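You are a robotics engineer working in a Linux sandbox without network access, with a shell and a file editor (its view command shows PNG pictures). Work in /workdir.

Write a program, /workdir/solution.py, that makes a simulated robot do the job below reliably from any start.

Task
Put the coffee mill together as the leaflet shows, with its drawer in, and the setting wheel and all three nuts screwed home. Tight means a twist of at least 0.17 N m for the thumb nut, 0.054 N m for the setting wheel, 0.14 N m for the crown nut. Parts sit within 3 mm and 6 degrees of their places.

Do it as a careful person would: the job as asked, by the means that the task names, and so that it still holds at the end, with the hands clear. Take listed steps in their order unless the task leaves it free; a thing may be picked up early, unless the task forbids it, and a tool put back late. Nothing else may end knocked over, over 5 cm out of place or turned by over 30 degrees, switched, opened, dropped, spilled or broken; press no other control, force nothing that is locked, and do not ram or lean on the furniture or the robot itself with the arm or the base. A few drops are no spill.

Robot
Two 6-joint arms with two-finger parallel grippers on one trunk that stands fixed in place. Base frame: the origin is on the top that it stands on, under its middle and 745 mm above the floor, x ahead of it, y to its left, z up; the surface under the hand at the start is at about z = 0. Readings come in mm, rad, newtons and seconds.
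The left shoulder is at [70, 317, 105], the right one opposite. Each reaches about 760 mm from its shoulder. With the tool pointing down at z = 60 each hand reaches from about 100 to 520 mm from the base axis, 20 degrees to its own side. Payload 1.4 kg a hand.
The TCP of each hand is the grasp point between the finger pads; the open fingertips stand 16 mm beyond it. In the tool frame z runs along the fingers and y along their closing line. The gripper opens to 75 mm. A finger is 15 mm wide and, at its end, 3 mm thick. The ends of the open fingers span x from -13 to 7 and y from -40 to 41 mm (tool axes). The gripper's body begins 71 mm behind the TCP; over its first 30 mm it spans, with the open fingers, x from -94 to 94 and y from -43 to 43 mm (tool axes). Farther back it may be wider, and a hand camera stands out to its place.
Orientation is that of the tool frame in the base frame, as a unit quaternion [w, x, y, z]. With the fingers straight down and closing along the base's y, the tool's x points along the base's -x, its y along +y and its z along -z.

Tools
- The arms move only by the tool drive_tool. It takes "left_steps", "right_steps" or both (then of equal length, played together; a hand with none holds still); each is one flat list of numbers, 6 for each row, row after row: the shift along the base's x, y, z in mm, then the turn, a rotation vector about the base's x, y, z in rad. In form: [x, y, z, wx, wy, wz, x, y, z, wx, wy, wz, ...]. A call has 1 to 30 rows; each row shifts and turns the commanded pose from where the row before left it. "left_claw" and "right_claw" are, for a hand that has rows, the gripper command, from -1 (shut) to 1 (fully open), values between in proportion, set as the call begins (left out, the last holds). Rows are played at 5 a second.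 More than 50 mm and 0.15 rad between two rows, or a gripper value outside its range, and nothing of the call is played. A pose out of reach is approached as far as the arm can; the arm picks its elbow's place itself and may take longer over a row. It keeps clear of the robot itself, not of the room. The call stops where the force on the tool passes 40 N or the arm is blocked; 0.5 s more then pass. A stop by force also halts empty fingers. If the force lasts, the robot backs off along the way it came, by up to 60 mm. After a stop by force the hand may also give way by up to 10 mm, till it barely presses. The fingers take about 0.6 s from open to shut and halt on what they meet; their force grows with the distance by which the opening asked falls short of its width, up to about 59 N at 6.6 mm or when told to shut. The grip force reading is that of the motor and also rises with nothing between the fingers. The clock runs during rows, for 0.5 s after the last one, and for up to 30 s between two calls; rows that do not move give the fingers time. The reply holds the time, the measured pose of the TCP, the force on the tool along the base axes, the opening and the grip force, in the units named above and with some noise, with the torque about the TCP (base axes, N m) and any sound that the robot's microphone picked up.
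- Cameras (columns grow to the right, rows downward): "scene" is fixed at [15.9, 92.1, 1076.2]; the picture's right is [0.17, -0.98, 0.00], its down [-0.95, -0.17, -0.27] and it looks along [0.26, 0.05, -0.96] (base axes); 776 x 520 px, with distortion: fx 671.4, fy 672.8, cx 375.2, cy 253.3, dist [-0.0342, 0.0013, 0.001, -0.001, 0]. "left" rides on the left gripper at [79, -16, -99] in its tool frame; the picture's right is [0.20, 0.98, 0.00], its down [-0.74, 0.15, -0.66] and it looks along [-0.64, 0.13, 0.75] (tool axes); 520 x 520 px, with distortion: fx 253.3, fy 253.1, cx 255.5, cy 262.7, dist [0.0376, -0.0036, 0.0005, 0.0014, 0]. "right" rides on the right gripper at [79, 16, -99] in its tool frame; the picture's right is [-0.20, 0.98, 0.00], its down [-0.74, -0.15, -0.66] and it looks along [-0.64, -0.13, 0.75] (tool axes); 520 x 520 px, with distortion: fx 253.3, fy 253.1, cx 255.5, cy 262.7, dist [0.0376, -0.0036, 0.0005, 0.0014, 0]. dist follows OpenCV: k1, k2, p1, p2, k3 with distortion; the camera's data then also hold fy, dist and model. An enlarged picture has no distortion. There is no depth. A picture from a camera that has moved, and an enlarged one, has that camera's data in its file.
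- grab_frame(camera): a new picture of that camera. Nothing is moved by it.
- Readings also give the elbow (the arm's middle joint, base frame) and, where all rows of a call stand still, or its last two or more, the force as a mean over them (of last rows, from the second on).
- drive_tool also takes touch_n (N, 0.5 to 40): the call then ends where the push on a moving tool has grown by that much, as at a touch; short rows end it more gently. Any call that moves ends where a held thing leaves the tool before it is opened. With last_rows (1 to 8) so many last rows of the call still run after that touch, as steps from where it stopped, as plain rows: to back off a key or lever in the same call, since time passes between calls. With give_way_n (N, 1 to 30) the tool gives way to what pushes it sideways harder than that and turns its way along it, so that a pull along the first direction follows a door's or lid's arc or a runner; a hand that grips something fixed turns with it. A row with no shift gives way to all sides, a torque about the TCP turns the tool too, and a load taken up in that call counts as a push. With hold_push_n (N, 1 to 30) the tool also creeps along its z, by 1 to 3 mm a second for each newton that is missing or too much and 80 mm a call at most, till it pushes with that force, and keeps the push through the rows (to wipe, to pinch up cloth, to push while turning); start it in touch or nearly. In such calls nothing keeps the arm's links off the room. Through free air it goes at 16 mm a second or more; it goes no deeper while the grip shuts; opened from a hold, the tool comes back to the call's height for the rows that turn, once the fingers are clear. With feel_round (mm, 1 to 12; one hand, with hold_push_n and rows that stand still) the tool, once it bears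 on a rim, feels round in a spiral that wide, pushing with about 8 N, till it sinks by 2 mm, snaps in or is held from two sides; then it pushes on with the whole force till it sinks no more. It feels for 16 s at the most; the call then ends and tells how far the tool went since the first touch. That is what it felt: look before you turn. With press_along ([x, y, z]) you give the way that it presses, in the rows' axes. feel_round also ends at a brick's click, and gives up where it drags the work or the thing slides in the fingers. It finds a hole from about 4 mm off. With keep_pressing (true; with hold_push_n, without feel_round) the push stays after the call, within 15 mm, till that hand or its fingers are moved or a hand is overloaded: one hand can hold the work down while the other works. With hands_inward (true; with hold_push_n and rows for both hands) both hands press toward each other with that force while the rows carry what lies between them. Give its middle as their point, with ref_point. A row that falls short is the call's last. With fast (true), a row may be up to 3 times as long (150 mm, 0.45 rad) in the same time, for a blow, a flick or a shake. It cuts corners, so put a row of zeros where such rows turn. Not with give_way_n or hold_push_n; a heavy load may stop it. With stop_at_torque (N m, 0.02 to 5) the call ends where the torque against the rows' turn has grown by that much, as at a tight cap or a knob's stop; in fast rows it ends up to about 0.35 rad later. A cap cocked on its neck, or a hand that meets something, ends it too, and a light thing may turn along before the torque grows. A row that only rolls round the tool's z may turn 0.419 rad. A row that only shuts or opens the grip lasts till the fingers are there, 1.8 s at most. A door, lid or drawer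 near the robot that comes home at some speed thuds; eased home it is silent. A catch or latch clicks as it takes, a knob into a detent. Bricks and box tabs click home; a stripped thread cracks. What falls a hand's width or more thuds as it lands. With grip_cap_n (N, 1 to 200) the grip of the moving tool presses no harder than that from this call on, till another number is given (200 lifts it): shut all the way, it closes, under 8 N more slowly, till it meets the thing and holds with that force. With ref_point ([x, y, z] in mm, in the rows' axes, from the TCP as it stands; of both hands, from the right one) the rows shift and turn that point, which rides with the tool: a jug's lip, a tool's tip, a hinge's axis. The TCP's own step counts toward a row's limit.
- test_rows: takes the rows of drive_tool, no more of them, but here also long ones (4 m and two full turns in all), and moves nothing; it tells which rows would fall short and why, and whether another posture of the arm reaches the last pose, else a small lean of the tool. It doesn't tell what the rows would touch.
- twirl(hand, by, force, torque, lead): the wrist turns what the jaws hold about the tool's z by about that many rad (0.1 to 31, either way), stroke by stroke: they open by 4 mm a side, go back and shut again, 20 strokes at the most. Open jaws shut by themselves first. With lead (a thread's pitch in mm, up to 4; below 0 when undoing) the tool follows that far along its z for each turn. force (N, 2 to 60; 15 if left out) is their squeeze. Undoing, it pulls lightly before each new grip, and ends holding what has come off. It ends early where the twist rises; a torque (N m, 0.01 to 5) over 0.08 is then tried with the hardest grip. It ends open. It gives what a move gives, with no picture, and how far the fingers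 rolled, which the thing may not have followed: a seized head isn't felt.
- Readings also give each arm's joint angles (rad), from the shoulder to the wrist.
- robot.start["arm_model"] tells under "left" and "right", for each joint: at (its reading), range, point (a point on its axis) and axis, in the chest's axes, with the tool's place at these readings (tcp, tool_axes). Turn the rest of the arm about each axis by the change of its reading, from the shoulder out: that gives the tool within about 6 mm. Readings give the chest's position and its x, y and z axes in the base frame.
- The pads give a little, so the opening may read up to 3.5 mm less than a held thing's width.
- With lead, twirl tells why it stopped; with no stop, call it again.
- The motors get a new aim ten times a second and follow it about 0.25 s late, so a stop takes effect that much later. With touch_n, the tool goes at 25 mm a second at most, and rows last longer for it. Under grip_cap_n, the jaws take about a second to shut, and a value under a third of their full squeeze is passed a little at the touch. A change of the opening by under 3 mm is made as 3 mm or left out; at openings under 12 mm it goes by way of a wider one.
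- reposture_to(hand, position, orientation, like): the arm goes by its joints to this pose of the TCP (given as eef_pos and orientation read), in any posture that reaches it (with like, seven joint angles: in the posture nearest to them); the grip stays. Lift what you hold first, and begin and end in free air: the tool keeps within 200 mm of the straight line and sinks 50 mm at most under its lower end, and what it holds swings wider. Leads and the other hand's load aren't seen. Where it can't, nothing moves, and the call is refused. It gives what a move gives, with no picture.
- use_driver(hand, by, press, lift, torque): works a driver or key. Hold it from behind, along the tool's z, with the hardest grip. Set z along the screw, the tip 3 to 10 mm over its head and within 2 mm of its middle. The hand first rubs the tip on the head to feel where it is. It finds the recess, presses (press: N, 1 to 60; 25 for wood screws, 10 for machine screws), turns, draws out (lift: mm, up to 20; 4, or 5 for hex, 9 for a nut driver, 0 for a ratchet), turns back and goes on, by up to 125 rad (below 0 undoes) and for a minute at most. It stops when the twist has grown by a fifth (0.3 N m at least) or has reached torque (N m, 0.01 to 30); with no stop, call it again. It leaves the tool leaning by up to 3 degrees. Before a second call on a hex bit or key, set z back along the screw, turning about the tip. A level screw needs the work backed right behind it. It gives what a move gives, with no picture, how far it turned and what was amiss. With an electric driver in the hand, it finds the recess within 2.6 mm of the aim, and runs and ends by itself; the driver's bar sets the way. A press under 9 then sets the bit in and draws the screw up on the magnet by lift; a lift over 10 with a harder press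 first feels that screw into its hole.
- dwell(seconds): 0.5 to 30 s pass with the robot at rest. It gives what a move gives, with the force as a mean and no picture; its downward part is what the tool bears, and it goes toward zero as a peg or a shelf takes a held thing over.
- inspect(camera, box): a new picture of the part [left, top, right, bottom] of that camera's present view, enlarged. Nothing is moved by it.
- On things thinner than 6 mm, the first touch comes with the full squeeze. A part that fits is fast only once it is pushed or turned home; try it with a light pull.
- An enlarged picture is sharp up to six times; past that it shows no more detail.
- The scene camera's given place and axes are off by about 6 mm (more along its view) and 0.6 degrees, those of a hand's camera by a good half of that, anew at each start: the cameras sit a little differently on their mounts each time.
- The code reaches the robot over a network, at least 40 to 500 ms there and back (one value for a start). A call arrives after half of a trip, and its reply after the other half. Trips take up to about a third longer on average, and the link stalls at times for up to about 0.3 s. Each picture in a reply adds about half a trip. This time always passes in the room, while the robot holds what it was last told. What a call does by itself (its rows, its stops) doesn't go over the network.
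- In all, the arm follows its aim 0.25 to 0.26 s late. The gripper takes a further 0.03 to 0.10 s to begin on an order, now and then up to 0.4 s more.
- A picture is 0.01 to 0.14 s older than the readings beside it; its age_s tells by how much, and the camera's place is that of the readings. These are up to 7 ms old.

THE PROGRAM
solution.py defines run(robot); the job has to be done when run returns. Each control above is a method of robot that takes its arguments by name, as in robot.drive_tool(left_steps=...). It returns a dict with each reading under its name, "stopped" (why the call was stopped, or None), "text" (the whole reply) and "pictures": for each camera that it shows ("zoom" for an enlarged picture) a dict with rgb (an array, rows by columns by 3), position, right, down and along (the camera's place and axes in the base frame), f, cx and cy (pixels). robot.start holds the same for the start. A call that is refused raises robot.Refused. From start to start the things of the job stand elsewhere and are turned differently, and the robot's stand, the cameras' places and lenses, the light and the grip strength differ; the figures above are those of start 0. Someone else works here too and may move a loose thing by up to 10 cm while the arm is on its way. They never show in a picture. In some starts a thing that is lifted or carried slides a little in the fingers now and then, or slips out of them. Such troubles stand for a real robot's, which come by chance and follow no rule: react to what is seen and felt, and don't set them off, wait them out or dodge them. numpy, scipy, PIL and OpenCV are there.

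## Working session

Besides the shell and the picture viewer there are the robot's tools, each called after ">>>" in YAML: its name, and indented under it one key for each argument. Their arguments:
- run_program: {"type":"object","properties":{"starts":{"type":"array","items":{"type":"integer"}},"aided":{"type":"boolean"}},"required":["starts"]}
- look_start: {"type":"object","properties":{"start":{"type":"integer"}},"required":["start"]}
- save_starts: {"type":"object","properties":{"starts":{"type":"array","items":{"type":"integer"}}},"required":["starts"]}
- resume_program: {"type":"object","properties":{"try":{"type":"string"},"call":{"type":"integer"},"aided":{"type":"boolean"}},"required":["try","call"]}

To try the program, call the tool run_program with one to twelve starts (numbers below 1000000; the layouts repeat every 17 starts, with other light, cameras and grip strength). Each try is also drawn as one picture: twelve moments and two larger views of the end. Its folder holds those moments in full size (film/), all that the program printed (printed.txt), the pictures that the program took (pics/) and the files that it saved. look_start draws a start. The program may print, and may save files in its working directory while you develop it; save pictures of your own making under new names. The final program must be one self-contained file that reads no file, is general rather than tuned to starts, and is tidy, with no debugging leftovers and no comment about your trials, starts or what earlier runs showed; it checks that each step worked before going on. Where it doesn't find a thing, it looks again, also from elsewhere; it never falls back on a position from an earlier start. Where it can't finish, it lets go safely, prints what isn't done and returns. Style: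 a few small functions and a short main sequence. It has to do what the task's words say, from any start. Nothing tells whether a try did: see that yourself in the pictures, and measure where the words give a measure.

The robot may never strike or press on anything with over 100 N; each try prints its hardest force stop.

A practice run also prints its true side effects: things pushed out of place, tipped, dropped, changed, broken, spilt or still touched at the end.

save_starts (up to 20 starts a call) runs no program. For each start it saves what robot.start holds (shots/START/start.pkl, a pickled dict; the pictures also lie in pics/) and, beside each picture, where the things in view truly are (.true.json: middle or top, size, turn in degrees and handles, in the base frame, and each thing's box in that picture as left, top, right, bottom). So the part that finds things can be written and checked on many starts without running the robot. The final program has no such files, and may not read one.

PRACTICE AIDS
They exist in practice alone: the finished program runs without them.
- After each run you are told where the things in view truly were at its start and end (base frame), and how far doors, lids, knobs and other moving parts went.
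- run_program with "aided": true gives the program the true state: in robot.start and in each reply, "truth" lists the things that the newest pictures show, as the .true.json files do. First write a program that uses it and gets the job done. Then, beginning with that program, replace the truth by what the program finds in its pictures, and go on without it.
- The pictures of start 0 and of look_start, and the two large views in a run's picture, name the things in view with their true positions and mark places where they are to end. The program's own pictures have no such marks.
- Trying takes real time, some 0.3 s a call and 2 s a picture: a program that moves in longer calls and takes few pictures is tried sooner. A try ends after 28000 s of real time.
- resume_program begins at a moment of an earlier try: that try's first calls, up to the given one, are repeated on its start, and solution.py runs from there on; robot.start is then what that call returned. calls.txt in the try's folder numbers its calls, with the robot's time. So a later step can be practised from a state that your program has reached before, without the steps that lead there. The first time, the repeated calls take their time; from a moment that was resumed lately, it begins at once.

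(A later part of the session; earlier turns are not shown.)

```bash
cd /workdir && cat src/i_handling.py src/j_fitting.py
```

```text
# ---------------------------------------------------------------- taking things up and putting them down

class Handling(Lookout):
    def holds(self, arm, grip, pose, relief):
        """The ways in which an arm can take a part that lies at a pose, the best first."""
        outline = hand_points(max(grip.open, grip.shut))
        for lean in grip.leans:
            holds = [grip.hold(heading, lean) for heading in grip.headings]
            for hold in sorted(holds, key=lambda hold: arm.spin(pose @ hold)):
                if relief.depth(apply(pose @ hold, outline)) < 6 and arm.reaches(pose @ hold, at(z=45) @ pose @ hold):
                    yield hold

    def approach(self, arm, thing, hold, opening, above=45):
        """Brings a hand down to a pose in the frame of a thing, looking at the thing on the way."""
        self.move(arm, arm.over(thing.pose @ hold, above), opening=opening)
        self.sight(arm, thing)
        arm.aim(arm.over(thing.pose @ hold, above - 10), tolerance=2)
        self.sight(arm, thing, 5)
        waypoints = arm.path(*[arm.over(thing.pose @ hold, z) for z in np.linspace(above - 12, 0, 4)])
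        arm.follow(arm.backed_off(waypoints[0]) + waypoints[1:], stride=25)
        arm.land(thing.pose @ hold)

    def grasp(self, arm, part, hold, grip, above=45):
        """Grips a part; hold is the tool's pose in the part's frame. Fingers that miss it try deeper, or less deep
        where they have met something wider."""
        self.approach(arm, part, hold, grip.open, above)
        if not grip.fits(opening := arm.grip(grip.shut)):
            arm.grip(grip.open)
            arm.glide(at(z=3 if opening > abs(grip.width) else -3) @ arm.pose())
            if not grip.fits(arm.grip(grip.shut)):
                arm.grip(grip.open)
                raise Trouble(f"the fingers missed the {part.name}")
        carried = inv(arm.pose()) @ part.pose
        self.holder, self.load, self.grip = arm, part, grip
        self.hold = inv(at(0, -(carried @ hold @ FINGERTIPS)[1, 3]) @ carried)

    def take(self, arm, part, hold, grip):
        self.grasp(arm, part, hold, grip)
        part.origin = part.pose
        arm.shift(z=30)
        self.check_hold()

    def release(self, arm, grip):
        arm.grip(grip.loose)
        self.holder = None

    def set_down(self, spot):
        """Sets the held part down on a spot."""
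        arm = self.holder
        self.move(arm, at(z=22) @ spot @ self.hold)
        self.check_hold()
        arm.aim(at(z=15) @ spot @ self.hold)
        arm.glide(spot @ self.hold, stride=6)
        arm.land(at(z=1) @ spot @ self.hold)
        self.load.pose = spot
        self.release(arm, self.grip)
        arm.rise(50)

    def held(self, pose=None):
        """A guess of where the held part is."""
        if not self.grip.fits(self.holder.opening()):
            raise Trouble(f"the {self.load.name} has slipped")
        tool = self.holder.pose()
        return Guess(self.load.mesh, tool @ inv(self.hold) if pose is None else pose, [1.5, 0.7, 1.5, 1, 3, 2], tool[:3, :3])

    def check_hold(self):
        """Looks how the held part lies between the fingers, where it may have slid or swung."""
        part, tool, others = self.load, self.holder.pose(), self.others(self.load)
        pose = self.held().pose
        view = self.cameras[self.holder].look(apply(pose, part.mesh.points), 12)
        pivot = tool @ at(z=10)
        for swings in ([0], range(-30, 31, 5)):
            swung = [pivot @ pitch(swing) @ inv(pivot) @ pose for swing in swings]
            starts = [pose] + [slide(view, part.mesh, start, 10, others, tool @ roll(90)) for start in swung]
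            guess = best_of(fit([view], [self.held(start)], others, (14, 7, 4, 3)) for start in starts)
            if guess.support > 0.65:
                break
        if guess.support < 0.45:
            raise Trouble(f"the {part.name} isn't seen between the fingers")
        self.hold, part.pose = inv(guess.pose) @ tool, guess.pose

    def free_spots(self, part, rest, cost):
        """The stands on the bare table, beside and between the boards, where a part can lie in a way; the cheapest first."""
        x, y = np.mean([board.pose[:2, 3] for board in self.boards], 0)
        wide, outline = self.relief(24, part), apply(rest, part.mesh.points)

        def is_free(points):
            return points[:, 0].max() < x + 150 and abs(points[:, 1] - y).max() < 550 and not wide.under(points).any()

        spots = starmap(at, product(range(120, 400, 15), range(-600, 720, 15), [0], range(0, 360, 30)))
        return sorted((spot for spot in spots if is_free(apply(spot, outline))), key=cost)[:3000]

    def put_aside(self, arm, part, grip, rest, cost, suits):
        """Lays a part in a way on a cheap, free spot that suits. Returns whether there is one for this arm."""
        relief, outline, spots = self.relief(6, part), hand_points(grip.open), None
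        for hold in self.holds(arm, grip, part.pose, relief):
            way = min(part.turned(rest), key=lambda way: round((way @ hold)[2, 2], 3))
            lift = max(-apply(way @ hold, outline)[:, 2].min(), 0)
            if lift > 9 or not LEANS[0] < lean_of(way @ hold) < LEANS[1]:
                continue
            spots = spots or self.free_spots(part, rest, cost)
            for spot in spots:
                tool = at(z=lift) @ spot @ way @ hold
                if (arm.spin(tool) < 85 and relief.depth(apply(tool, outline)) < 1 and arm.reaches(tool, at(z=30) @ tool)
                        and suits(spot @ way)):
                    self.take(arm, part, hold, grip)
                    self.set_down(at(z=lift) @ spot @ way)
                    part.pose = spot @ way
                    return True
        return False

    def box_holds(self, stand, relief):
        """The arms and holds with which the box can be slid to a stand."""
        poses = [nudge(self.box.pose, gap(self.box.pose, stand) * share) for share in np.linspace(1, 0, 7)]
        foot = np.mgrid[-72:73:12, -87:70:12, 0:1].reshape(3, -1).T
        if any(relief.under(apply(pose, foot)).any() for pose in poses[:-2]):
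            return
        for lean in self.box.grip.leans:
            for arm in sorted(self.arms, key=lambda arm: arm.distance(stand)):
                for heading in self.box.grip.headings:
                    hold = self.box.grip.hold(heading, lean)
                    if arm.reaches(*[pose @ hold for pose in poses[::2]]):
                        yield arm, hold

    def move_box(self, cost, suits):
        """Brings the box to a cheap stand that suits, in up to three slides."""
        stands = [at(x, y, 0, yaw) for x in range(170, 340, 15) for y in range(-180, 181, 15) for yaw in range(0, 360, 10)]
        costs, relief = np.array([cost(stand) for stand in stands]), self.relief(12, self.box)
        for _ in range(3):
            now = cost(self.box.pose) if suits(self.box.pose) else np.inf
            ways = np.array([norm(stand[:2, 3] - self.box.pose[:2, 3]) + abs(wrap(yaw_of(stand) - yaw_of(self.box.pose)))
                             for stand in stands])
            better = (stands[k] for k in np.argsort(costs + 0.15 * ways) if costs[k] < now - 40)
            way = next(((stand, *way) for stand in better if suits(stand) for way in self.box_holds(stand, relief)), None)
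            if way is None:
                break
            self.slide_box(*way)

    def slide_box(self, stand, arm, hold):
        """Slides the box with the fingers spread in its hole."""
        self.withdraw(self.other(arm))
        self.grasp(arm, self.box, hold, self.box.grip, 95)
        self.holder = None
        step, hold = gap(self.box.pose, stand) * [1, 1, 0, 0, 0, 1], inv(self.box.pose) @ at(z=-6) @ arm.pose()
        arm.follow(arm.path(*[nudge(self.box.pose, step * k / 8) @ hold for k in range(1, 9)]), stride=15)
        goal = arm.forward(arm.aimed)[0]
        for _ in range(3):
            miss = gap(arm.pose(), goal) * [1, 1, 0, 1, 1, 1]
            arm.follow(arm.path(nudge(arm.forward(arm.aimed)[0], 0.7 * miss)), stride=15, onward=True)
        arm.follow([arm.joints()], onward=True)
        moved = arm.pose() @ inv(hold)
        self.box.pose = at(*moved[:2, 3], 0, yaw_of(moved))
        arm.grip(10)
        arm.rise(100)
        self.sight(arm, self.box)


# ---------------------------------------------------------------- putting parts on the mill, while the other hand watches

class Fitting(Handling):
    def watch(self, arm, target):
        """Takes a hand to where its camera sees a point of the mill from another side than the working hand's."""
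        camera, worker = self.cameras[arm], self.other(arm)
        target, wide, low = apply(self.box.pose, target), self.relief(40), self.relief(21)
        across, outline, now = unit(target - self.cameras[worker].pose()[:3, 3]), hand_points(FULL_OPENING), arm.pose()
        stands = [now] + [at(*arm.foot, 0, bearing) @ pointing(reach, 0, 190, spin, lean) for bearing in range(-70, 71, 10)
                          for reach in range(220, 421, 50) for spin in range(-90, 91, 15) for lean in (30, 45)]
        around = target + np.vstack([np.eye(3), -np.eye(3), np.zeros(3)]) * 18
        hidden = View(camera.picture, camera.given @ camera.mount).hidden(
            np.vstack([apply(inv(stand), around) for stand in stands]), [fingers(FULL_OPENING)]).reshape(len(stands), -1)

        def cost(stand):
            eye = stand @ camera.given
            ray = target - eye[:3, 3]
            heading, aside = np.degrees(np.arctan2(ray[1], ray[0])), np.degrees(np.arccos(unit(ray) @ eye[:3, 2]))
            return (80 * abs(unit(ray) @ across) + 0.1 * norm(ray) + 5 * max(aside - 28, 0)
                    + 3 * max(28 - abs(wrap(heading - yaw_of(self.box.pose), 180)), 0)
                    + 0.1 * arm.spin(stand) + min(0.3 * norm((stand - now)[:3, 3]), 12))

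        def is_free(stand):
            points = apply(stand, outline)
            return (wide.depth(points) < -15 and norm(points[:, :2] - target[:2]).min() > 130
                    and arm.solve(stand) is not None and self.is_clear(arm, arm.route(stand, low)))

        order = np.argsort([cost(stand) for stand in stands] + 10 * hidden.sum(1))
        stand = next((stands[k] for k in order if is_free(stands[k])), now)
        if stand is not now:
            self.move(arm, stand, opening=FULL_OPENING)
        self.sight(arm, self.box)
        self.skew = np.eye(4)

    def both_look(self, arm, points, load, reach):
        """Takes a picture of some points with either hand, and lines both up on the mill, the working hand and its load."""
        watcher = self.other(arm)
        own = self.cameras[arm].look(points, least=100)
        side = self.cameras[watcher].look(apply(inv(self.skew), points), least=110)
        side.pose = self.skew @ side.pose
        hand, mill = sum(load, arm.meshes()[0]), self.mill()
        self.box.pose = slide(side, mill, self.box.pose, reach, [hand, *self.hands()])
        stand, shifts = mill.moved(self.box.pose), np.mgrid[-6:7, -6:7, -5:6].reshape(3, -1).T * reach / 6
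        score = (own.match(*own.contour(stand, [hand, *self.hands()], 9), shifts, 3)
                 + side.match(*side.contour(hand, [stand, *watcher.meshes()], 9), -shifts, 3))
        shift = at(*shifts[score.argmax()])
        self.box.pose, side.pose = shift @ self.box.pose, shift @ side.pose
        return own, side

    def fit_mill(self, arm, views, part, guess, *loose):
        """Fits a part, the mill and some loose parts of it to both hands' views. Returns the part's pose on the mill."""
        box = Guess(self.mill(part, *loose), self.box.pose, [1.5, 1.5, 1, 0.3, 0.3, 1.5])
        box.first = upright(box.pose)
        mates = [Guess(mate.mesh, self.box.pose @ mate.place, [0.5, 0.5, 0.5, 0.3, 0.3, 3]) for mate in loose]
        fit(views, [guess, box, *mates], self.others(part, self.box), (12, 6, 4, 3))
        if box.support < 0.48:
            raise Trouble("the mill isn't where it was")
        self.skew, self.box.pose = views[1].pose @ inv(self.cameras[self.other(arm)].pose()), box.pose
        for mate, found in zip(loose, mates):
            if found.support > 0.5 and mate.is_home(inv(box.pose) @ found.pose):
                mate.settle(inv(box.pose) @ found.pose)
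        return inv(box.pose) @ guess.pose

    def compare(self, around=None):
        """Looks at the held part and the mill with both hands, closely where points of the mill are given.

        Returns the part's pose in the box's frame.
        """
        arm, part = self.holder, self.load
        for again in (False, True):
            held = self.held()
            load = part.mesh.moved(held.pose)
            points = np.vstack([load.points, apply(self.box.pose, self.mill().points if around is None else around)])
            views = self.both_look(arm, points, [load], 9 if around is None or again else 4)
            seen = self.fit_mill(arm, views, part, held, *([part.mate] if part.mate and around is not None else []))
            if held.support > 0.58 or again:
                break
            self.check_hold()
        self.hold, part.pose = inv(held.pose) @ arm.pose(), held.pose
        return seen

    def centred(self, place, height):
        """A place of the held part, moved to a height and onto the axis of its mate."""
        part, place = self.load, at(z=height - place[2, 3]) @ place
        if part.mate and (part.kind != "bridge" or height > 141):
            place[:2, 3] = part.mate.place[:2, 3]
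        return place

    def steer(self, place, around, way=DOWN, tolerance=0.8):
        """Brings the held part to a place in the box's frame; it is to go on a way from there."""
        for attempt in range(4):
            seen = self.compare(around if attempt else None)
            place = self.centred(place, place[2, 3])
            if self.load.symmetry == ROUND:
                place = at(*place[:3, 3], yaw_of(seen))
            miss = gap(place, seen)
            if attempt and norm(np.cross(miss[:3], way)) < tolerance and abs(miss[:3] @ way) < 3.5 and norm(miss[3:]) < 0.02:
                return seen
            self.holder.aim(self.box.pose @ place @ self.hold, self.box.pose[:3, :3] @ way, tolerance - 0.1, inv(self.hold))
        return self.compare(around)

    def present(self, place):
        """Brings the held part over its place, in line with it. Returns where it is, and the points to look at."""
        arm, part, over = self.holder, self.load, self.load.over(place)
        goal = self.box.pose @ over @ self.hold
        outline = np.vstack([apply(goal, hand_points(arm.opening())), apply(self.box.pose @ over, [*part.mesh.points, (0, 0, 0)])])
        above = max(self.relief(10, part).depth(outline) + 12, 8)
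        self.move(arm, arm.over(goal, above))
        self.watch(self.other(arm), over[:3, 3])
        self.check_hold()
        if above > 20:
            self.compare()
            arm.glide(self.box.pose @ at(z=above - 8) @ over @ self.hold)
            arm.glide(self.box.pose @ at(z=6) @ over @ self.hold)
        around = apply(over, part.mesh.points * [1, 1, 0] - [0, 0, 20])
        return self.steer(over, around), around

    def peck(self, spot):
        """Lifts the held part off what it has caught on and sets it down on a spot, a few times or till it sinks in."""
        arm = self.holder
        for _ in range(3):
            held = arm.pose() @ inv(self.hold)
            if held[2, 3] < spot[2, 3] - 1.2:
                break
            tool = nudge(held, 0.6 * gap(held, spot) * [1, 1, 0, 1, 1, 1]) @ self.hold
            lifted, down = arm.path(at(z=13) @ tool, tool)
            arm.follow([lifted, *arm.backed_off(lifted), down], stride=7)

    def rub(self, round_):
        """Moves the held part to and fro over the ledge that it rests on; the shaft in its hole keeps it from straying."""
        arm, held = self.holder, self.holder.pose() @ inv(self.hold)
        twist = np.radians(3 * round_ if self.load is self.crank else 1)
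        for heading in 55 * round_ + np.array([0, 90]):
            step = np.r_[(8 + round_) * at(yaw=heading)[:3, 0], 0, 0, twist]
            start = arm.pose() @ inv(self.hold)
            if start[2, 3] > held[2, 3] - 1.2:
                arm.follow(arm.path(*[nudge(start, way * step) @ self.hold for way in (1, -1, 0)]), stride=5)

    def lower(self, place, seen, around):
        """Lowers the held part to its place, and seeks the way where it catches."""
        part = self.load
        end, aimed, stalls = place[2, 3] + part.grip.drop, seen[2, 3], 0
        while (height := seen[2, 3]) > max(end + 1.5, place[2, 3] + 3.5 * (stalls > 3)):
            if stalls > 9:
                raise Trouble(f"the {part.name} doesn't go down")
            ledge = max((entry for entry in part.entries if entry < height + 1.2), default=-99)
            miss = gap(seen, self.centred(place, height)) * [1, 1, 0, 1, 1, part.symmetry > ROUND]
            if height - aimed < 3 + (stalls > 2) * 4 or not stalls and height > ledge + 1.2:
                bottom = max(end - 2, height - 20, ledge - 5 if height < ledge + 7 else ledge + 3) - stalls
                self.holder.glide(self.box.pose @ at(z=bottom - aimed) @ nudge(seen, 0.5 * miss) @ self.hold, stride=10)
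                aimed = bottom
            elif height < part.entries[0] - 3 and stalls > 1 and stalls != 6:
                self.rub(stalls - 1)
            else:
                aside = 0.12 * max(stalls - 2, 0) * at(yaw=137 * stalls)[:3, 0]
                wiggle = wrap(yaw_of(place) - yaw_of(seen) + (0, 0, 11, -11)[stalls % 4]) * (part.kind in ("ring", "hopper"))
                self.peck(self.box.pose @ at(*aside) @ nudge(seen, miss) @ at(yaw=wiggle))
            seen = self.compare(around)
            stalls = stalls + 1 if seen[2, 3] > height - 1 else 0
        return seen

    def put_down(self, place, seen, around):
        """Lowers the held part to its place and lets go; a threaded one stays in the fingers."""
        arm, part = self.holder, self.load
        seen = self.lower(place, seen, around)
        part.pose = self.holder = None
        if part.thread:
            return part.settle(seen)
        self.release(arm, part.grip)
        part.place = at(*place[:3, 3], yaw_of(seen))
        arm.rise(45)

    def examine(self, arm, part):
        """Looks where a part sits on the mill, or has stuck on its way there. Returns whether it is seen."""
        way = [nudge(part.place, gap(part.place, part.over(part.place)) * share) for share in np.linspace(0, 1, 40)]
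        for places in (way[:1], way):
            points = [apply(self.box.pose @ place, part.mesh.points) for place in (at(z=-20) @ places[0], places[-1])]
            views, others = self.both_look(arm, np.vstack(points), [], 6), self.others(part)
            start = max((self.box.pose @ place for place in places),
                        key=lambda pose: sum(view.score(part.mesh.moved(pose), others) for view in views))
            guess = Guess(part.mesh, start, [1.5, 1.5, 2, 3, 3, 3])
            seen = self.fit_mill(arm, views, part, guess)
            if guess.support > 0.5:
                part.settle(seen)
                return True
        return False

    def push_in(self, depths):
        """Slides the held drawer on till it is home, and lets go."""
        arm, drawer = self.holder, self.drawer
        inward, start, stand = self.box.pose[:3, :3] @ [0, 1, 0], arm.pose(), self.box.pose
        for depth in depths:
            arm.glide(at(*inward * depth) @ at(z=-min(depth / 50, 2)) @ start, stride=12)
            seen = self.compare(self.box.mesh.points)
            if seen[1, 3] > drawer.home[1, 3] - 0.2:
                break
            if seen[1, 3] < drawer.home[1, 3] - 5 and gap(stand, self.box.pose)[:3] @ inward > 7:
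                raise Trouble("the drawer pushes the box away")
        self.release(arm, drawer.grip)
        drawer.place, drawer.pose = seen, None
        arm.shift(*inward * -15 + [0, 0, 40])

    def slide_in(self):
        """Takes the drawer by its knob and puts it into the box. Returns the arm."""
        drawer = self.drawer
        arm, over = self.holder or self.nearest(drawer.pose), drawer.over(drawer.home)
        before = at(0, -18, 8) @ over
        if not self.holder:
            def hold_at(pose):
                return next(self.holds(arm, drawer.grip, pose, relief), None)

            relief = self.relief(6, drawer)
            if hold_at(drawer.pose) is None:
                self.put_aside(arm, drawer, DRAWER_WALL, at(), lambda spot: arm.spin(spot @ drawer.grip.hold(90, 25))
                               + abs(arm.distance(spot) - 260) + 2 * max(330 - norm(gap(spot, self.box.pose)[:2]), 0),
                               lambda spot: hold_at(spot) is not None)
            self.make_way(arm, before)
            if hold_at(drawer.pose) is None:
                raise Trouble("the drawer's knob is out of reach")
            self.take(arm, drawer, hold_at(drawer.pose), drawer.grip)
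        self.move(arm, self.box.pose @ before @ self.hold, self.box.pose[:3, :3] @ [0, 1, 0])
        self.watch(self.other(arm), [0, -90, 40])
        self.check_hold()
        self.steer(over, block(-66, 66, -85, 0, 0, 62).points, (0, 1, 0))
        self.push_in((16, 24, 60, 100, 116, 121, 127))
        return arm

    def make_way(self, arm, before):
        """Stands the box where an arm can slide the drawer in, from a place before it."""
        hold, relief = self.drawer.grip.hold(90, 25), self.relief(12, self.box, self.drawer)
        ends = [at(z=-8) @ before @ hold, self.drawer.home @ hold]
        outline = np.vstack([apply(ends[0], hand_points(35)), apply(at(z=-8) @ before, self.drawer.mesh.points)])

        def cost(stand):
            return sum(3 * max(arm.spin(stand @ end) - 55, 0) + 2 * max(abs(arm.distance(stand @ end) - 310) - 90, 0)
                       for end in ends)

        self.move_box(cost, lambda stand: relief.depth(apply(stand, outline)) < -2
                      and arm.reaches(*[stand @ end for end in ends]))

    def drawer_gap(self, arm):
        """Looks how far the drawer stands out of the box."""
        self.sight(arm, self.box)
        drawer, others = self.drawer, self.others(self.drawer, self.box)
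        view = self.cameras[arm].look(apply(self.box.pose, block(-66, 66, -110, -20, 0, 62).points))
        mill = Guess(self.mill(drawer), slide(view, self.mill(drawer), self.box.pose, 4, others), [2, 2, 1, 0.2, 0.2, 1])
        start = max((mill.pose @ at(0, -out) @ drawer.home for out in range(40)),
                    key=lambda pose: view.score(drawer.mesh.moved(pose), [mill.mesh.moved(mill.pose), *others]))
        guess = fit([view], [Guess(drawer.mesh, start, [1, 2, 0.5, 0.3, 0.3, 1], start[:3, :3]), mill], others, (8, 4, 3))
        return drawer.home[1, 3] - (inv(mill.pose) @ guess.pose)[1, 3]

    def close_drawer(self):
        """Pushes the drawer home with the shut fingertips, if it has crept out."""
        facing = max(self.arms, key=lambda arm: unit(self.box.pose[:2, 3] - arm.foot) @ self.box.pose[:2, 1])
        for allowed in (1.8, 2.2, 2.6, 3):
            spin = np.clip(wrap(yaw_of(self.box.pose) + 90 - facing.bearing(self.box.pose)), -75, 75)
            self.overlook(facing, self.box.pose @ self.drawer.home, spin, height=170)
            if (out := self.drawer_gap(facing)) < allowed:
                self.drawer.place = at(0, -max(out, 0)) @ self.drawer.home
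                return
            relief, pose = self.relief(3, self.drawer), self.box.pose @ self.drawer.home
            arm, hold = next(((arm, hold) for arm in (facing, self.other(facing))
                              for hold in self.holds(arm, DRAWER_PUSH, pose, relief)
                              if arm.reaches(pose @ at(0, -out - 10) @ hold)), (None, None))
            if not arm:
                raise Trouble("the drawer's knob is out of reach")
            self.approach(arm, self.box, self.drawer.home @ at(0, -out - 10) @ hold, 0, 70)
            start = arm.pose()
            arm.glide(self.box.pose @ self.drawer.home @ at(0, 11) @ hold, stride=4)
            arm.follow(arm.path(start, arm.over(start, 60)), onward=True)
        raise Trouble("the drawer doesn't stay shut")
```

```bash
cd /workdir && cat src/k_screwing.py src/l_workshop.py src/m_main.py
```

```text
# ---------------------------------------------------------------- screwing

class Screwing(Fitting):
    def grip_at(self, arm, part, spin):
        """The tool's pose on a threaded part on the mill, turned by so much from the way that the arm points."""
        axis = self.box.pose @ part.place
        return at(*axis[:3, 3], arm.bearing(axis)) @ part.grip.hold(spin, 20)

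    def sweep(self, arm, part):
        """The least and the most spin with which an arm can grip a threaded part."""
        most = 45 if self.holds_crank(self.other(arm)) else 75
        spins = [spin for spin in np.arange(-most, most + 1, 7.5) if arm.reaches(self.grip_at(arm, part, spin))]
        if len(spins) < 6:
            raise Trouble(f"the {arm.side} hand can't turn the {part.name}")
        return spins[0], spins[-1]

    def room(self, arm, part):
        """How far the hand can still turn a part clockwise."""
        return wrap(heading_of(arm.pose()) - arm.bearing(self.box.pose @ part.place)) - self.sweep(arm, part)[0]

    def arc(self, arm, part, start, angles, push=0):
        """The waypoints that turn a gripped part clockwise by the angles, from a pose of the tool."""
        centre = (self.box.pose @ part.place)[:3, 3]
        centre += start[:3, 1] * ((start[:3, 3] - centre) @ start[:3, 1])
        return arm.path(*[at(*centre, -angle) @ at(*-centre) @ at(z=-push) @ start for angle in angles])

    def regrip(self, arm, part, spin=90):
        """Takes a new grip on a threaded part, at the start of a stroke if no spin is given."""
        if arm.opening() < part.grip.width + 5:
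            arm.grip(part.grip.open)
        self.sight(arm, self.box, 6)
        spin = np.clip(spin, *self.sweep(arm, part))
        swing = wrap(heading_of(arm.pose()) - heading_of(self.grip_at(arm, part, spin)))
        if abs(swing) > 10:
            arm.follow(self.arc(arm, part, arm.pose(), np.linspace(0, swing, 12)[1:]))
            self.sight(arm, self.box, 6)
        hold = self.grip_at(arm, part, spin)
        for _ in range(3):
            if norm(gap(arm.pose(), hold)[:3]) > 2:
                arm.glide(hold)
        if not part.grip.fits(arm.grip(0)):
            raise Trouble(f"the fingers missed the {part.name}")

    def wind(self, arm, part):
        """Turns the gripped part by a stroke. Returns if it resisted; if not, the hand has gone back open."""
        start, angles = arm.pose(), np.arange(0, max(self.room(arm, part), 0) + 4, 7.5)
        stopped = arm.follow(self.arc(arm, part, start, angles, part.thread.push), stop_at_torque=0.25)
        part.place = at(z=part.thread.lead * wrap(heading_of(arm.pose()) - heading_of(start)) / 360) @ part.place
        if not stopped:
            back = self.arc(arm, part, start, [*angles[::-3], 0])
            if part.thread.push:
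                arm.follow(back[:1], onward=True)
            arm.follow(back, onward=True, fast=True, opening=part.grip.open)
        return bool(stopped)

    def tighten(self, arm, part):
        """Presses on the gripped part and turns it on in small steps. Returns if the twist came up and stayed."""
        thread, start, room = part.thread, arm.pose(), self.room(arm, part)
        arm.aimed, angle, push, twists = arm.joints(), 0, 0, [0] * thread.steps
        while angle < room and np.mean(twists[-thread.steps:]) < thread.twist:
            while thread.press and push < 70 and (lack := thread.press - arm.reading("force")[2]) > 0:
                push += np.clip(lack, 2, 12)
                if arm.follow(self.arc(arm, part, start, [angle], push), stride=5, onward=True):
                    return False
            angle += thread.step
            if arm.follow(self.arc(arm, part, start, angle - np.array([2, 1, 0]) * thread.step / 3, push), onward=True):
                return False
            twists.append(min(arm.reading("wrist_torque")[2], 1.5 * thread.twist))
            if angle > 4 * thread.step and np.mean(twists[-3:]) < thread.twist / 2:
                break
        arm.follow(self.arc(arm, part, start, [angle - thread.step / 2]), stride=10, onward=True)
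        return np.mean(twists[-thread.steps:]) >= thread.twist

    def screw_home(self, arm, part):
        """Screws a gripped part home stroke by stroke, and lets go."""
        home, helper = part.home[2, 3], self.other(arm)
        for stroke in range(45):
            if part.place[2, 3] < home - 0.4 or self.wind(arm, part):
                if part.kind == "crown" and part.place[2, 3] < home + 1 and not self.holds_crank(helper):
                    self.hold_crank(helper, part)
                elif self.tighten(arm, part):
                    break
                part.place[2, 3] = max(part.place[2, 3], home - 0.2)
            elif stroke % 6 == 5 and not self.holds_crank(helper):
                reckoned = part.place[2, 3]
                self.examine(arm, part)
                if part.place[2, 3] < reckoned + 1.5:
                    part.place[2, 3] = reckoned
            self.regrip(arm, part)
        else:
            raise Trouble(f"the {part.name} doesn't get tight")
        self.release(arm, part.grip)
        arm.rise(30)
        if self.holds_crank(helper):
            helper.grip(50)
            helper.glide(helper.pose() @ at(z=-70))
            self.watch(helper, part.home[:3, 3])

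    def turn_crank(self, arm, crown, goal, tolerance, back=180):
        """Turns the crank to a yaw on the mill by the seated crown nut: clockwise, or back by so much at the most."""
        for _ in range(10):
            self.sight(self.other(arm), self.box, 6)
            self.sight(arm, self.box, 6)
            angle = np.clip((yaw_of(self.crank.place) - goal + back) % 360 - back, -110, 110)
            if abs(angle) < tolerance:
                return
            self.regrip(arm, crown, angle / 2)
            arm.follow(self.arc(arm, crown, arm.pose(), np.linspace(0, angle, 8)))
            self.release(arm, crown.grip)
        raise Trouble("the crank doesn't turn with the crown nut")

    def holds_crank(self, arm):
        return KNOB.fits(arm.opening()) and arm.reading("grip_force") > 10

    def hold_crank(self, helper, crown):
        """Turns the crank toward a hand, which takes its knob from the side so that the spindle can't turn."""
        arm, hold = self.other(helper), KNOB.hold(180, 65)
        self.release(arm, crown.grip)
        self.turn_crank(arm, crown, helper.bearing(self.box.pose) + 180 - yaw_of(self.box.pose), 20, 20)
        self.regrip(arm, crown, 0)
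        self.release(arm, crown.grip)
        helper.travel(self.route(helper, self.box.pose @ self.crank.place @ hold @ at(z=-60)), opening=50)
        self.sight(helper, self.box, 6)
        hold = self.box.pose @ self.crank.place @ hold
        helper.aim(hold @ at(z=-40), hold[:3, 2], 2)
        helper.land(hold)
        if not KNOB.fits(helper.grip(0)):
            raise Trouble("the fingers missed the crank's knob")

    def set_square(self, arm):
        """Pinches the spindle's square, which turns its flats in line with the box's sides."""
        hold = min((self.box.pose @ SQUARE.hold(heading, 20) for heading in SQUARE.headings), key=arm.spin)
        self.move(arm, at(z=25) @ hold, opening=25)
        hold = inv(self.box.pose) @ hold
        for yaw in (0, 30, 0, -30):
            self.sight(arm, self.box, 6)
            arm.aim(self.box.pose @ at(yaw=yaw) @ hold, tolerance=2)
            surplus = arm.grip(0) - SQUARE.width + 1
            if abs(surplus) < 0.8 and yaw:
                arm.glide(self.box.pose @ hold)
            arm.grip(25)
            if abs(surplus) < 0.8:
                arm.shift(z=25)
                return
            hold = at(z=2 * np.sign(surplus)) @ hold
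        raise Trouble("the spindle's square can't be turned in line")


# ---------------------------------------------------------------- one part after the other

class Workshop(Screwing):
    def draw_near(self):
        """Stands the box where one arm can work over it with upright fingers, and the other one reaches it."""
        def cost(stand):
            near, far = sorted(self.arms, key=lambda arm: arm.distance(stand))
            slant = wrap(yaw_of(stand) - near.bearing(stand))
            return (4 * max(abs(near.distance(stand) - 255) - 15, 0) + 0.5 * far.distance(stand)
                    + 2 * min(abs(slant + 35), abs(slant - 45), 60)
                    + 2 * max(abs(wrap(yaw_of(stand) - far.bearing(stand), 180)) - 50, 0))

        self.move_box(cost, lambda stand: norm(stand[:2, 3]) > 235)

    def places(self, arm, part, hold, relief):
        """The part's places in the box's frame that the arm reaches with a hold, the best first."""
        if abs(lean_of(hold)) > (66 if part.kind == "spindle" else 38):
            return
        places = [place for place in part.turned(part.home) if part.grip.keeps_lane(place @ hold)]
        for place in sorted(places, key=lambda place: arm.spin(self.box.pose @ place @ at(yaw=-40 * bool(part.thread)) @ hold)):
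            over = self.box.pose @ part.over(place)
            if arm.reaches(self.box.pose @ place @ hold, at(z=max(relief.depth(over[None, :3, 3]), 0) + 10) @ over @ hold):
                yield place

    def plan(self, arm, part, pose, relief):
        """A hold and a place with which an arm can take a part from a pose to the mill, or None."""
        return next(((hold, place) for hold in self.holds(arm, part.grip_at(pose), pose, relief)
                     for place in self.places(arm, part, hold, relief)), None)

    def pass_on(self, part, near, relief):
        """Puts a part where the arm near the mill can take it there. One that has fallen over is stood up, or is first
        laid so that it can be."""
        def is_ready(spot):
            return self.plan(near, part, spot, relief)

        def can_be_raised(spot):
            return any(LEANS[0] < lean_of(hold) < LEANS[1] for hold in self.holds(near, part.grip_at(spot), spot, relief))

        aims = [(part.rests[part.kind == "spindle"], is_ready)] + [(rest, can_be_raised) for rest in part.rests[1:2]]
        for (rest, suits), arm in product(aims, sorted(self.arms, key=lambda arm: arm.distance(part.pose))):
            if self.put_aside(arm, part, part.grip_at(part.pose), rest,
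                              lambda spot: max(abs(near.distance(spot) - 250), abs(arm.distance(spot) - 250)), suits):
                return
        raise Trouble(f"the {part.name} is out of reach")

    def fetch(self, part):
        """Takes up a part, after it has been passed on if need be. Returns the part's place."""
        near, relief = self.nearest(self.box.pose), self.relief(6, part)
        if self.holder:
            self.check_hold()
            return next(self.places(self.holder, part, self.hold, relief), part.home)
        for _ in range(4):
            for arm in (near,) if part.thread else (near, self.other(near)):
                if plan := self.plan(arm, part, part.pose, relief):
                    self.take(arm, part, plan[0], part.grip_at(part.pose))
                    return plan[1]
            self.pass_on(part, near, relief)
        raise Trouble(f"the {part.name} can't be brought to the mill")

    def take_again(self, arm, part):
        """Grips a part that isn't home on the mill yet, and takes it on toward its place. Returns the arm."""
        if part.thread:
            self.move(arm, arm.over(self.grip_at(arm, part, 0), 25), opening=part.grip.open)
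            self.watch(self.other(arm), part.place[:3, 3])
            self.regrip(arm, part)
            return arm
        place, part.pose, part.place = at(*part.home[:3, 3], yaw_of(part.place)), self.box.pose @ part.place, None
        relief = self.relief(3, part)
        arm, hold = next(((arm, hold) for arm in (arm, self.other(arm))
                          for hold in self.holds(arm, part.grip, part.pose, relief)
                          if part.grip.keeps_lane(place @ hold)), (None, None))
        if not arm:
            raise Trouble(f"the {part.name} is out of reach")
        self.grasp(arm, part, hold, part.grip)
        self.watch(self.other(arm), place[:3, 3])
        if part is self.drawer:
            self.push_in(range(5, 130, 10))
        else:
            around = apply(place, part.mesh.points)
            self.put_down(place, self.compare(around), around)
        return arm

    def attach(self, part):
        """Takes a part from where it is to its place, and checks that it is there."""
        arm = self.nearest(self.box.pose)
        if part.place is not None and part.is_home(part.place) and not part.thread:
            return
        if part.place is not None:
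            arm = self.take_again(arm, part)
        elif part is self.drawer:
            arm = self.slide_in()
        else:
            if part.kind == "seat" and not self.holder:
                self.draw_near()
                self.close_drawer()
            if part is self.crank and not self.holder:
                self.set_square(arm)
            place, arm = self.fetch(part), self.holder
            self.put_down(place, *self.present(place))
        if part.thread:
            self.screw_home(arm, part)
        if not self.examine(arm, part):
            part.pose, part.place = self.box.pose @ part.place, None
            raise Trouble(f"the {part.name} isn't on the mill")
        if not part.is_home(part.place):
            raise Trouble(f"the {part.name} doesn't sit right")
        if part.kind == "crown":
            self.turn_crank(arm, part, 0, 2.5)

    def back_out(self):
        """Draws the held part off the mill, the way it went on."""
        arm, part = self.holder, self.load
        place = inv(self.box.pose) @ arm.pose() @ inv(self.hold)
        way = unit(gap(part.home, part.over(part.home))[:3])
        out = gap(place, part.over(part.home))[:3]
        if norm(np.cross(out, way)) < 25 and out @ way > -10:
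            arm.shift(*self.box.pose[:3, :3] @ way * (out @ way + 12), stride=10)

    def free_hands(self):
        """Takes the hands clear of the work; one may keep a part that it holds."""
        if self.holder and self.grip.fits(self.holder.opening()):
            self.back_out()
        else:
            self.holder = None
        for arm in self.arms:
            if arm is not self.holder and arm.reading("grip_force") > 10 and arm.opening() > 3:
                arm.grip(arm.opening() + 12)
            arm.rise(40)

    def is_on_mill(self, part):
        """Looks for a part on the mill, if it was last seen there."""
        place, arm = inv(self.box.pose) @ part.pose, self.nearest(self.box.pose)
        if norm(gap(place, part.home)[:2]) > (130 if part is self.drawer else 40):
            return False
        part.pose, part.place = None, at(*part.home[:3, 3], yaw_of(place))
        self.overlook(arm, self.box.pose @ part.home)
        self.watch(self.other(arm), part.home[:3, 3])
        if not self.examine(arm, part):
            part.pose, part.place = self.box.pose @ place, None
        return part.place is not None

    def recover(self, part, attempt):
        """Frees the hands, and looks for the mill and for a part anew. A part that won't go on is taken up anew."""
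        self.free_hands()
        if self.holder and attempt % 2 == 0 and part.kind != "spindle":
            self.set_down(part.origin)
        if self.holder:
            self.withdraw(self.holder)
        self.find([self.box], [self.box.pose])
        if part.place is None and not self.holder and not self.is_on_mill(part):
            self.find([part], [part.pose], fallen=True)

    def mount(self, part):
        """Puts a part on, and tries again where that fails."""
        losses = 0
        for attempt in range(7):
            try:
                if attempt:
                    self.recover(part, attempt)
                return self.attach(part)
            except Trouble as trouble:
                print(f"Trouble with the {part.name}: {trouble}.")
                losses += isinstance(trouble, Lost)
                if losses > 1:
                    break
        raise Trouble(f"the {part.name} couldn't be put on")

    def let_go(self):
        """Puts a held part back and takes the hands away, as far as that can be done."""
        for step in (self.free_hands, lambda: self.holder and self.set_down(self.load.origin), self.park):
            with suppress(Trouble):
                step()


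def run(robot):
    shop = Workshop(robot)
    todo = list(shop.parts)
    try:
        shop.survey()
        while todo:
            shop.mount(todo[0])
            todo.pop(0)
        todo.append(shop.drawer)
        shop.close_drawer()
        shop.park()
    except Trouble as trouble:
        shop.let_go()
        print(f"Stopped: {trouble}. Not done: {', '.join(part.name for part in todo)}.")
```

```bash
cd /workdir && cat runs/052_start141/printed.txt | cut -c1-250
```

```text
Trouble with the first pillar: dropped.
Trouble with the second pillar: dropped.
```

```bash
cd /workdir && cat src/d_arm.py src/e_calibration.py
```

```text
# ---------------------------------------------------------------- the robot

JOINTS = [0, 1, 3, 4, 5, 6]
DOWN = (0, 0, -1)
FULL_OPENING = 75
# How far back and out a hand can lean near the table (degrees).
LEANS = -46, 51
# A joint rests short of its aim by its friction. Backing each joint off by this much and coming back always leaves
# it short on the same side, so that small corrections are followed.
BACK_OFF = np.radians([1.0, 1.5, 1.5, 1.6, 1.5, 1.5])


class Trouble(Exception):
    """A step didn't work."""


class Lost(Trouble):
    """A thing wasn't seen anywhere on the table."""


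class Link:
    """The robot with its latest readings."""

    def __init__(self, robot):
        self.robot, self.readings = robot, robot.start

    def drive(self, **arguments):
        try:
            self.readings = self.robot.drive_tool(**arguments)
        except self.robot.Refused as refusal:
            raise Trouble(f"a move was refused ({refusal})") from None
        return self.readings["stopped"]


class Arm:
    """An arm's kinematics and moves. Poses and joints are the true ones, as far as `offsets` and `base` tell."""

    def __init__(self, link, side):
        self.link, self.side = link, side
        model, chest = link.readings["arm_model"][side], np.array(link.readings["chest position"])
        self.rest, self.limits, points, axes = (np.array(model[key])[JOINTS] for key in ("at", "range", "point", "axis"))
        self.foot = points[0, :2] + chest[:2]
        lift = chest - [*self.foot, 0]
        self.points, self.axes = points + lift, axes / norm(axes)[:, None]
        self.tool = frame(model["tool_axes"], model["tcp"] + lift)
        self.offsets, self.base = np.zeros(6), at(*self.foot)
        self.aimed = self.joints()

    def reading(self, name):
        return np.array(self.link.readings[f"{self.side}_{name}"])

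    def chain(self, joints, base=None):
        """The tool's pose, the joints' axes and a point on each."""
        pose, axes, points = self.base if base is None else base, [], []
        for axis, point, angle in zip(self.axes, self.points, joints - self.rest):
            axes.append(pose[:3, :3] @ axis)
            points.append(apply(pose, point))
            step = turn(axis * angle)
            step[:3, 3] = point - step[:3, :3] @ point
            pose = pose @ step
        return pose @ self.tool, np.array(axes), np.array(points)

    def forward(self, joints, base=None):
        """The tool's pose and how it moves with each joint."""
        pose, axes, points = self.chain(joints, base)
        return pose, np.vstack([np.cross(axes, pose[:3, 3] - points).T, axes.T])

    def skeleton(self, joints):
        """The centres of balls, about 55 mm in radius, that hold the arm and its hand."""
        pose, _, points = self.chain(joints)
        hand = [(-5, 0, -20), (-44, 0, -80), (-44, 0, -150), (20, 0, -90), (75, 0, -105)]
        return np.vstack([*np.linspace(points[1:3], points[2:4], 5), points[4], apply(pose, hand)])

    def solve(self, pose, joints=None, margin=0.03):
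        """The joints that give a pose and keep a margin from their limits, or None."""
        if joints is None:
            bearing = self.bearing(pose)
            swing, spin = self.axes[0, 2] * np.radians([bearing, wrap(bearing - heading_of(pose))])
            joints = np.array([swing, 0.3, 1.5, 1.2, 1.57, spin])
        weights = np.array([1, 1, 1, 200, 200, 200])
        for _ in range(30):
            reached, slopes = self.forward(joints)
            miss, slopes = gap(reached, pose) * weights, slopes * weights[:, None]
            if abs(miss).max() < 0.02:
                room = np.minimum(joints - self.offsets - self.limits[:, 0], self.limits[:, 1] - joints + self.offsets)
                return joints if room.min() > margin and joints[2] > 0.25 else None
            step = np.linalg.solve(slopes.T @ slopes + 20 * np.eye(6), slopes.T @ miss)
            joints = joints + step * min(1, 0.5 / abs(step).max())
        return None

    def bearing(self, pose):
        return np.degrees(np.arctan2(*(pose[:2, 3] - self.foot)[::-1]))

    def distance(self, pose):
        return norm(pose[:2, 3] - self.foot)

    def spin(self, pose):
        return abs(wrap(heading_of(pose) - self.bearing(pose)))

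    def reaches(self, *poses):
        """Whether the arm can take the poses with its camera clear of its foot."""
        cameras = [pose @ at(100, 0, -95) for pose in poses]
        return (all(self.distance(camera) > 85 or camera[2, 3] > 190 for camera in cameras)
                and all(self.spin(pose) < 95 and 140 < self.distance(pose) < 620 for pose in poses)
                and all(self.solve(pose, margin=0.06) is not None for pose in poses))

    def joints(self):
        pose = at(*self.reading("eef_pos"))
        pose[:3, :3] = Rotation.from_quat(np.roll(self.reading("orientation"), -1)).as_matrix()
        rough = self.reading("joint angles")[JOINTS]
        reached, slopes = self.forward(rough, at(*self.foot))
        slopes, miss = np.vstack([slopes[:3] / 0.1, np.eye(6) / 0.001]), np.r_[gap(reached, pose)[:3] / 0.1, np.zeros(6)]
        return rough + np.linalg.lstsq(slopes, miss, rcond=None)[0] + self.offsets

    def pose(self):
        return self.forward(self.joints())[0]

    def as_read(self, joints):
        return self.forward(joints - self.offsets, at(*self.foot))[0]

    def opening(self):
        return float(self.reading("grip_width"))

    def follow(self, waypoints, stride=45, fast=False, opening=None, onward=False, **options):
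        """Goes through joint waypoints, from where it is or onward from its last aim. Returns why it was stopped, or None."""
        joints = self.aimed if onward else self.joints()
        poses, most = [self.as_read(joints)], 0.42 if fast else 0.14
        for waypoint in waypoints:
            for count in range(1, 200):
                leg = [self.as_read(between) for between in np.linspace(joints, waypoint, count + 1)]
                rows = np.array([gap(*pair) for pair in zip(leg, leg[1:])])
                if norm(rows[:, :3]).max() <= stride and norm(rows[:, 3:]).max() <= most:
                    break
            poses, joints = poses + leg[1:], waypoint
        rows = np.array([gap(*pair) for pair in zip(poses, poses[1:])])
        if opening is not None:
            options[f"{self.side}_claw"] = float(np.clip(2 * opening / FULL_OPENING - 1, -1, 1))
        if fast:
            options["fast"] = True
        for first in range(0, len(rows), 30):
            if stopped := self.link.drive(**{f"{self.side}_steps": rows[first:first + 30].ravel().tolist()}, **options):
                self.aimed = self.joints()
                return stopped
        self.aimed = joints
        return None

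    def path(self, *poses):
        """The joint waypoints of poses that follow on one another."""
        waypoints = [self.joints()]
        for pose in poses:
            waypoints.append(self.solve(pose, waypoints[-1], margin=-0.02))
            if waypoints[-1] is None:
                raise Trouble(f"the {self.side} hand doesn't reach")
        return waypoints[1:]

    def backed_off(self, joints, way=DOWN):
        """Waypoints that come onto the joints as they would when the tool goes a way."""
        rates = np.linalg.solve(self.forward(joints)[1], np.r_[way, 0, 0, 0])
        back = np.clip(joints + np.where(rates > 3e-4, -1, 1) * BACK_OFF, *(self.limits.T + self.offsets))
        return [back, back, joints]

    def aim(self, pose, way=DOWN, tolerance=1.0, tip=np.eye(4)):
        """Comes onto a pose, again and again, till a tip in the tool's frame is right to a tolerance across a way."""
        for gain in (1, 0.7, 0.5, 0.4, 0.4, 0.4, 0.4, 0.4):
            start = self.pose()
            self.follow(self.backed_off(self.path(nudge(start, gain * gap(start, pose)))[0], way))
            miss = gap(pose @ tip, self.pose() @ tip)[:3]
            if norm(np.cross(miss, way)) < tolerance and abs(miss @ way) < 3:
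                break

    def glide(self, pose, **options):
        """Goes straight to a pose."""
        start = self.pose()
        step = gap(start, pose)
        count = int(max(norm(step[:3]) / 20, norm(step[3:]) / 0.14)) + 1
        return self.follow(self.path(*[nudge(start, step * (k + 1) / count) for k in range(count)]), **options)

    def land(self, pose):
        """Comes down onto a pose, with more pushes where the joints stick short of it."""
        for _ in range(4):
            miss = gap(pose, self.pose())
            if miss[2] > 0.7 or norm(miss[:2]) > 2:
                self.glide(pose)

    def shift(self, x=0, y=0, z=0, **options):
        return self.glide(at(x, y, z) @ self.pose(), **options)

    def raised(self, joints, lift):
        """The joints for the tool lifted by so much; it leans and draws in where it has to."""
        pose = self.forward(joints)[0]
        outward = at(yaw=self.bearing(pose))[:3, :3]
        for lean in range(0, 45, 3):
            inward = min(lean / 30, 1) * (np.clip(self.distance(pose), 150, 440) - self.distance(pose))
            lifted = nudge(pose, np.r_[outward @ [inward, 0, lift], outward @ [0, np.radians(-lean), 0]])
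            if (found := self.solve(lifted, joints, margin=0.05)) is not None:
                return found
        return joints

    def over(self, pose, lift):
        """A pose lifted by so much, as the arm can."""
        joints = self.solve(pose, margin=-0.2)
        if joints is None:
            raise Trouble(f"the {self.side} hand doesn't reach")
        return self.forward(self.raised(joints, lift))[0]

    def rise(self, lift):
        self.follow([self.raised(self.joints(), height) for height in np.linspace(0, lift, int(lift / 25) + 2)[1:]])

    def route(self, pose, relief, load=np.zeros((0, 3)), way=DOWN):
        """The waypoints to a pose, as low as the things in the way allow; load holds the points of a held part."""
        start, end = self.joints(), self.solve(pose, margin=0.0)
        if end is None:
            raise Trouble(f"the {self.side} hand doesn't reach")
        steps = np.linspace(start, end, int(abs((end - start) * [14, 10, 10, 6, 6, 5]).max()) + 2)
        outline, poses = np.vstack([hand_points(self.opening()), load]), [self.forward(joints)[0] for joints in steps]
        heights = np.array([pose[2, 3] + max(relief.depth(apply(pose, outline)) + 25, 0) for pose in poses])
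        for order in (heights, heights[::-1]):
            order[1:] = np.maximum(order[1:], order[:-1])
        waypoints = [self.raised(joints, height - pose[2, 3]) for joints, pose, height in zip(steps, poses, heights)]
        return waypoints + self.backed_off(end, way)

    def travel(self, waypoints, **options):
        stopped = self.follow(waypoints, **options)
        if stopped or norm(gap(self.pose(), self.forward(self.aimed)[0])[:3]) > 35:
            raise Trouble(f"the {self.side} hand was stopped: {stopped or 'it fell short'}")

    def grip(self, opening, **options):
        self.follow([self.joints()], opening=opening, **options)
        return self.opening()

    def meshes(self):
        pose = self.pose()
        return [fingers(self.opening()).moved(pose), PALM.moved(pose)]


class Camera:
    """A camera on an arm, or a fixed one. `mount` corrects its given pose."""

    def __init__(self, link, name, arm=None):
        self.link, self.name, self.arm = link, name, arm
        self.picture = link.readings["pictures"][name]
        self.given = inv(self.carrier()) @ self.pose_of(self.picture)
        self.mount = np.eye(4)

    @staticmethod
    def pose_of(picture):
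        return frame([picture[axis] for axis in ("right", "down", "along")], picture["position"])

    def carrier(self):
        return self.arm.pose() if self.arm else np.eye(4)

    def pose(self):
        return self.carrier() @ self.given @ self.mount

    def look(self, points=None, margin=10, least=0):
        """An enlarged picture of the points and so many mm round them, or of the whole view."""
        size = np.array(self.picture["rgb"].shape[1::-1])
        middle, half = size / 2, size / 2
        if points is not None:
            local = apply(inv(self.pose()), points)
            local[:, 2] = np.maximum(local[:, 2], 20)
            pixels = self.picture["f"] * local[:, :2] / local[:, 2:] + [self.picture["cx"], self.picture["cy"]]
            low, high = np.clip([pixels.min(0), pixels.max(0)], 0, size)
            scale = self.picture["f"] / local[:, 2].mean()
            needed = np.maximum((high - low) / 2 + margin * scale, least / 2 * scale)
            half = half * np.clip((needed / half).max(), 1 / 6, 1)
            middle = np.clip((low + high) / 2, half, size - half)
        return self.enlarge(middle, half)

    def enlarge(self, middle, half):
        picture = self.link.robot.inspect(camera=self.name, box=[*map(float, middle - half), *map(float, middle + half)])
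        return View(picture["pictures"]["zoom"], self.pose())


# ---------------------------------------------------------------- calibration

# How far off the given figures may be: an arm's joints, its base and its camera; a landmark.
ARM_DOUBT = [0.03, 0.02, 0.02, 0.04, 0.04, 0.05] + [8, 8, 5, 0.015, 0.02, 1e-4] + [3, 3, 5, 0.006, 0.006, 0.006]
LANDMARK_DOUBT = [30, 30, 0.2]


class Calibration:
    """Finds the errors of the arms and their cameras from sightings of things that stand on the table."""

    def __init__(self, cameras, landmarks):
        self.cameras, self.landmarks = cameras, landmarks
        self.doubt = np.array(ARM_DOUBT * len(cameras) + LANDMARK_DOUBT * len(landmarks))
        self.sightings = []

    def add(self, camera, view, landmark, found):
        """Takes in a fit; without a landmark it is one of the camera's own fingers."""
        joints = camera.arm.joints() - camera.arm.offsets
        self.sightings.append((camera, joints, inv(view.pose) @ found.pose, landmark, found.firmness))
        for _ in range(3):
            self.improve()

    def terms(self, camera, joints, relative, landmark, firmness):
        """A sighting's miss and how it depends on the unknowns, both weighted."""
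        carrier, swing = camera.arm.forward(joints + camera.arm.offsets)
        eye = carrier @ camera.given @ camera.mount
        seen = eye @ relative
        point, first = seen[:3, 3], 18 * self.cameras.index(camera)
        slopes = np.zeros((6, len(self.doubt)))
        slopes[:, first + 12:first + 18] = twist_at(eye[:3, :3], eye[:3, 3], point)
        spread = np.linalg.inv(firmness) + np.diag(np.repeat([0.15, 0.001], 3) ** 2)
        if landmark:
            slopes[[0, 1, 5], 18 * len(self.cameras) + 3 * self.landmarks.index(landmark) + np.arange(3)] = -1
            swing = twist_at(np.eye(3), carrier[:3, 3], point) @ swing
            slopes[:, first:first + 12] = np.c_[swing, twist_at(np.eye(3), camera.arm.base[:3, 3], point)]
            spread += swing @ swing.T * np.radians(0.1) ** 2
        weights = np.linalg.inv(np.linalg.cholesky(spread))
        return weights @ gap(seen, landmark.pose if landmark else carrier), weights @ slopes

    def improve(self):
        misses, slopes = map(np.array, zip(*(self.terms(*sighting) for sighting in self.sightings)))
        state = np.zeros(len(self.doubt))
        for row, camera in zip(state[:18 * len(self.cameras)].reshape(-1, 18), self.cameras):
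            row[:] = np.r_[camera.arm.offsets, gap(at(*camera.arm.foot), camera.arm.base), gap(np.eye(4), camera.mount)]
        trust = np.ones(len(misses))
        for _ in range(6):
            trusted = (slopes * trust[:, None, None]).reshape(-1, len(state))
            step = np.linalg.solve(trusted.T @ slopes.reshape(-1, len(state)) + np.diag(self.doubt ** -2),
                                   trusted.T @ misses.ravel() - state / self.doubt ** 2)
            self.misses = norm(misses - slopes @ step)
            trust = 1 / (1 + (self.misses / 4) ** 2)
        for row, camera in zip(step[:18 * len(self.cameras)].reshape(-1, 18), self.cameras):
            camera.mount = camera.mount @ nudge(np.eye(4), row[12:])
            camera.arm.offsets, camera.arm.base = camera.arm.offsets + row[:6], nudge(camera.arm.base, row[6:12])
        for (x, y, yaw), landmark in zip(step[18 * len(self.cameras):].reshape(-1, 3), self.landmarks):
            if landmark.pose is not None:
                landmark.pose = nudge(landmark.pose, np.array([x, y, 0, 0, 0, yaw]))
```

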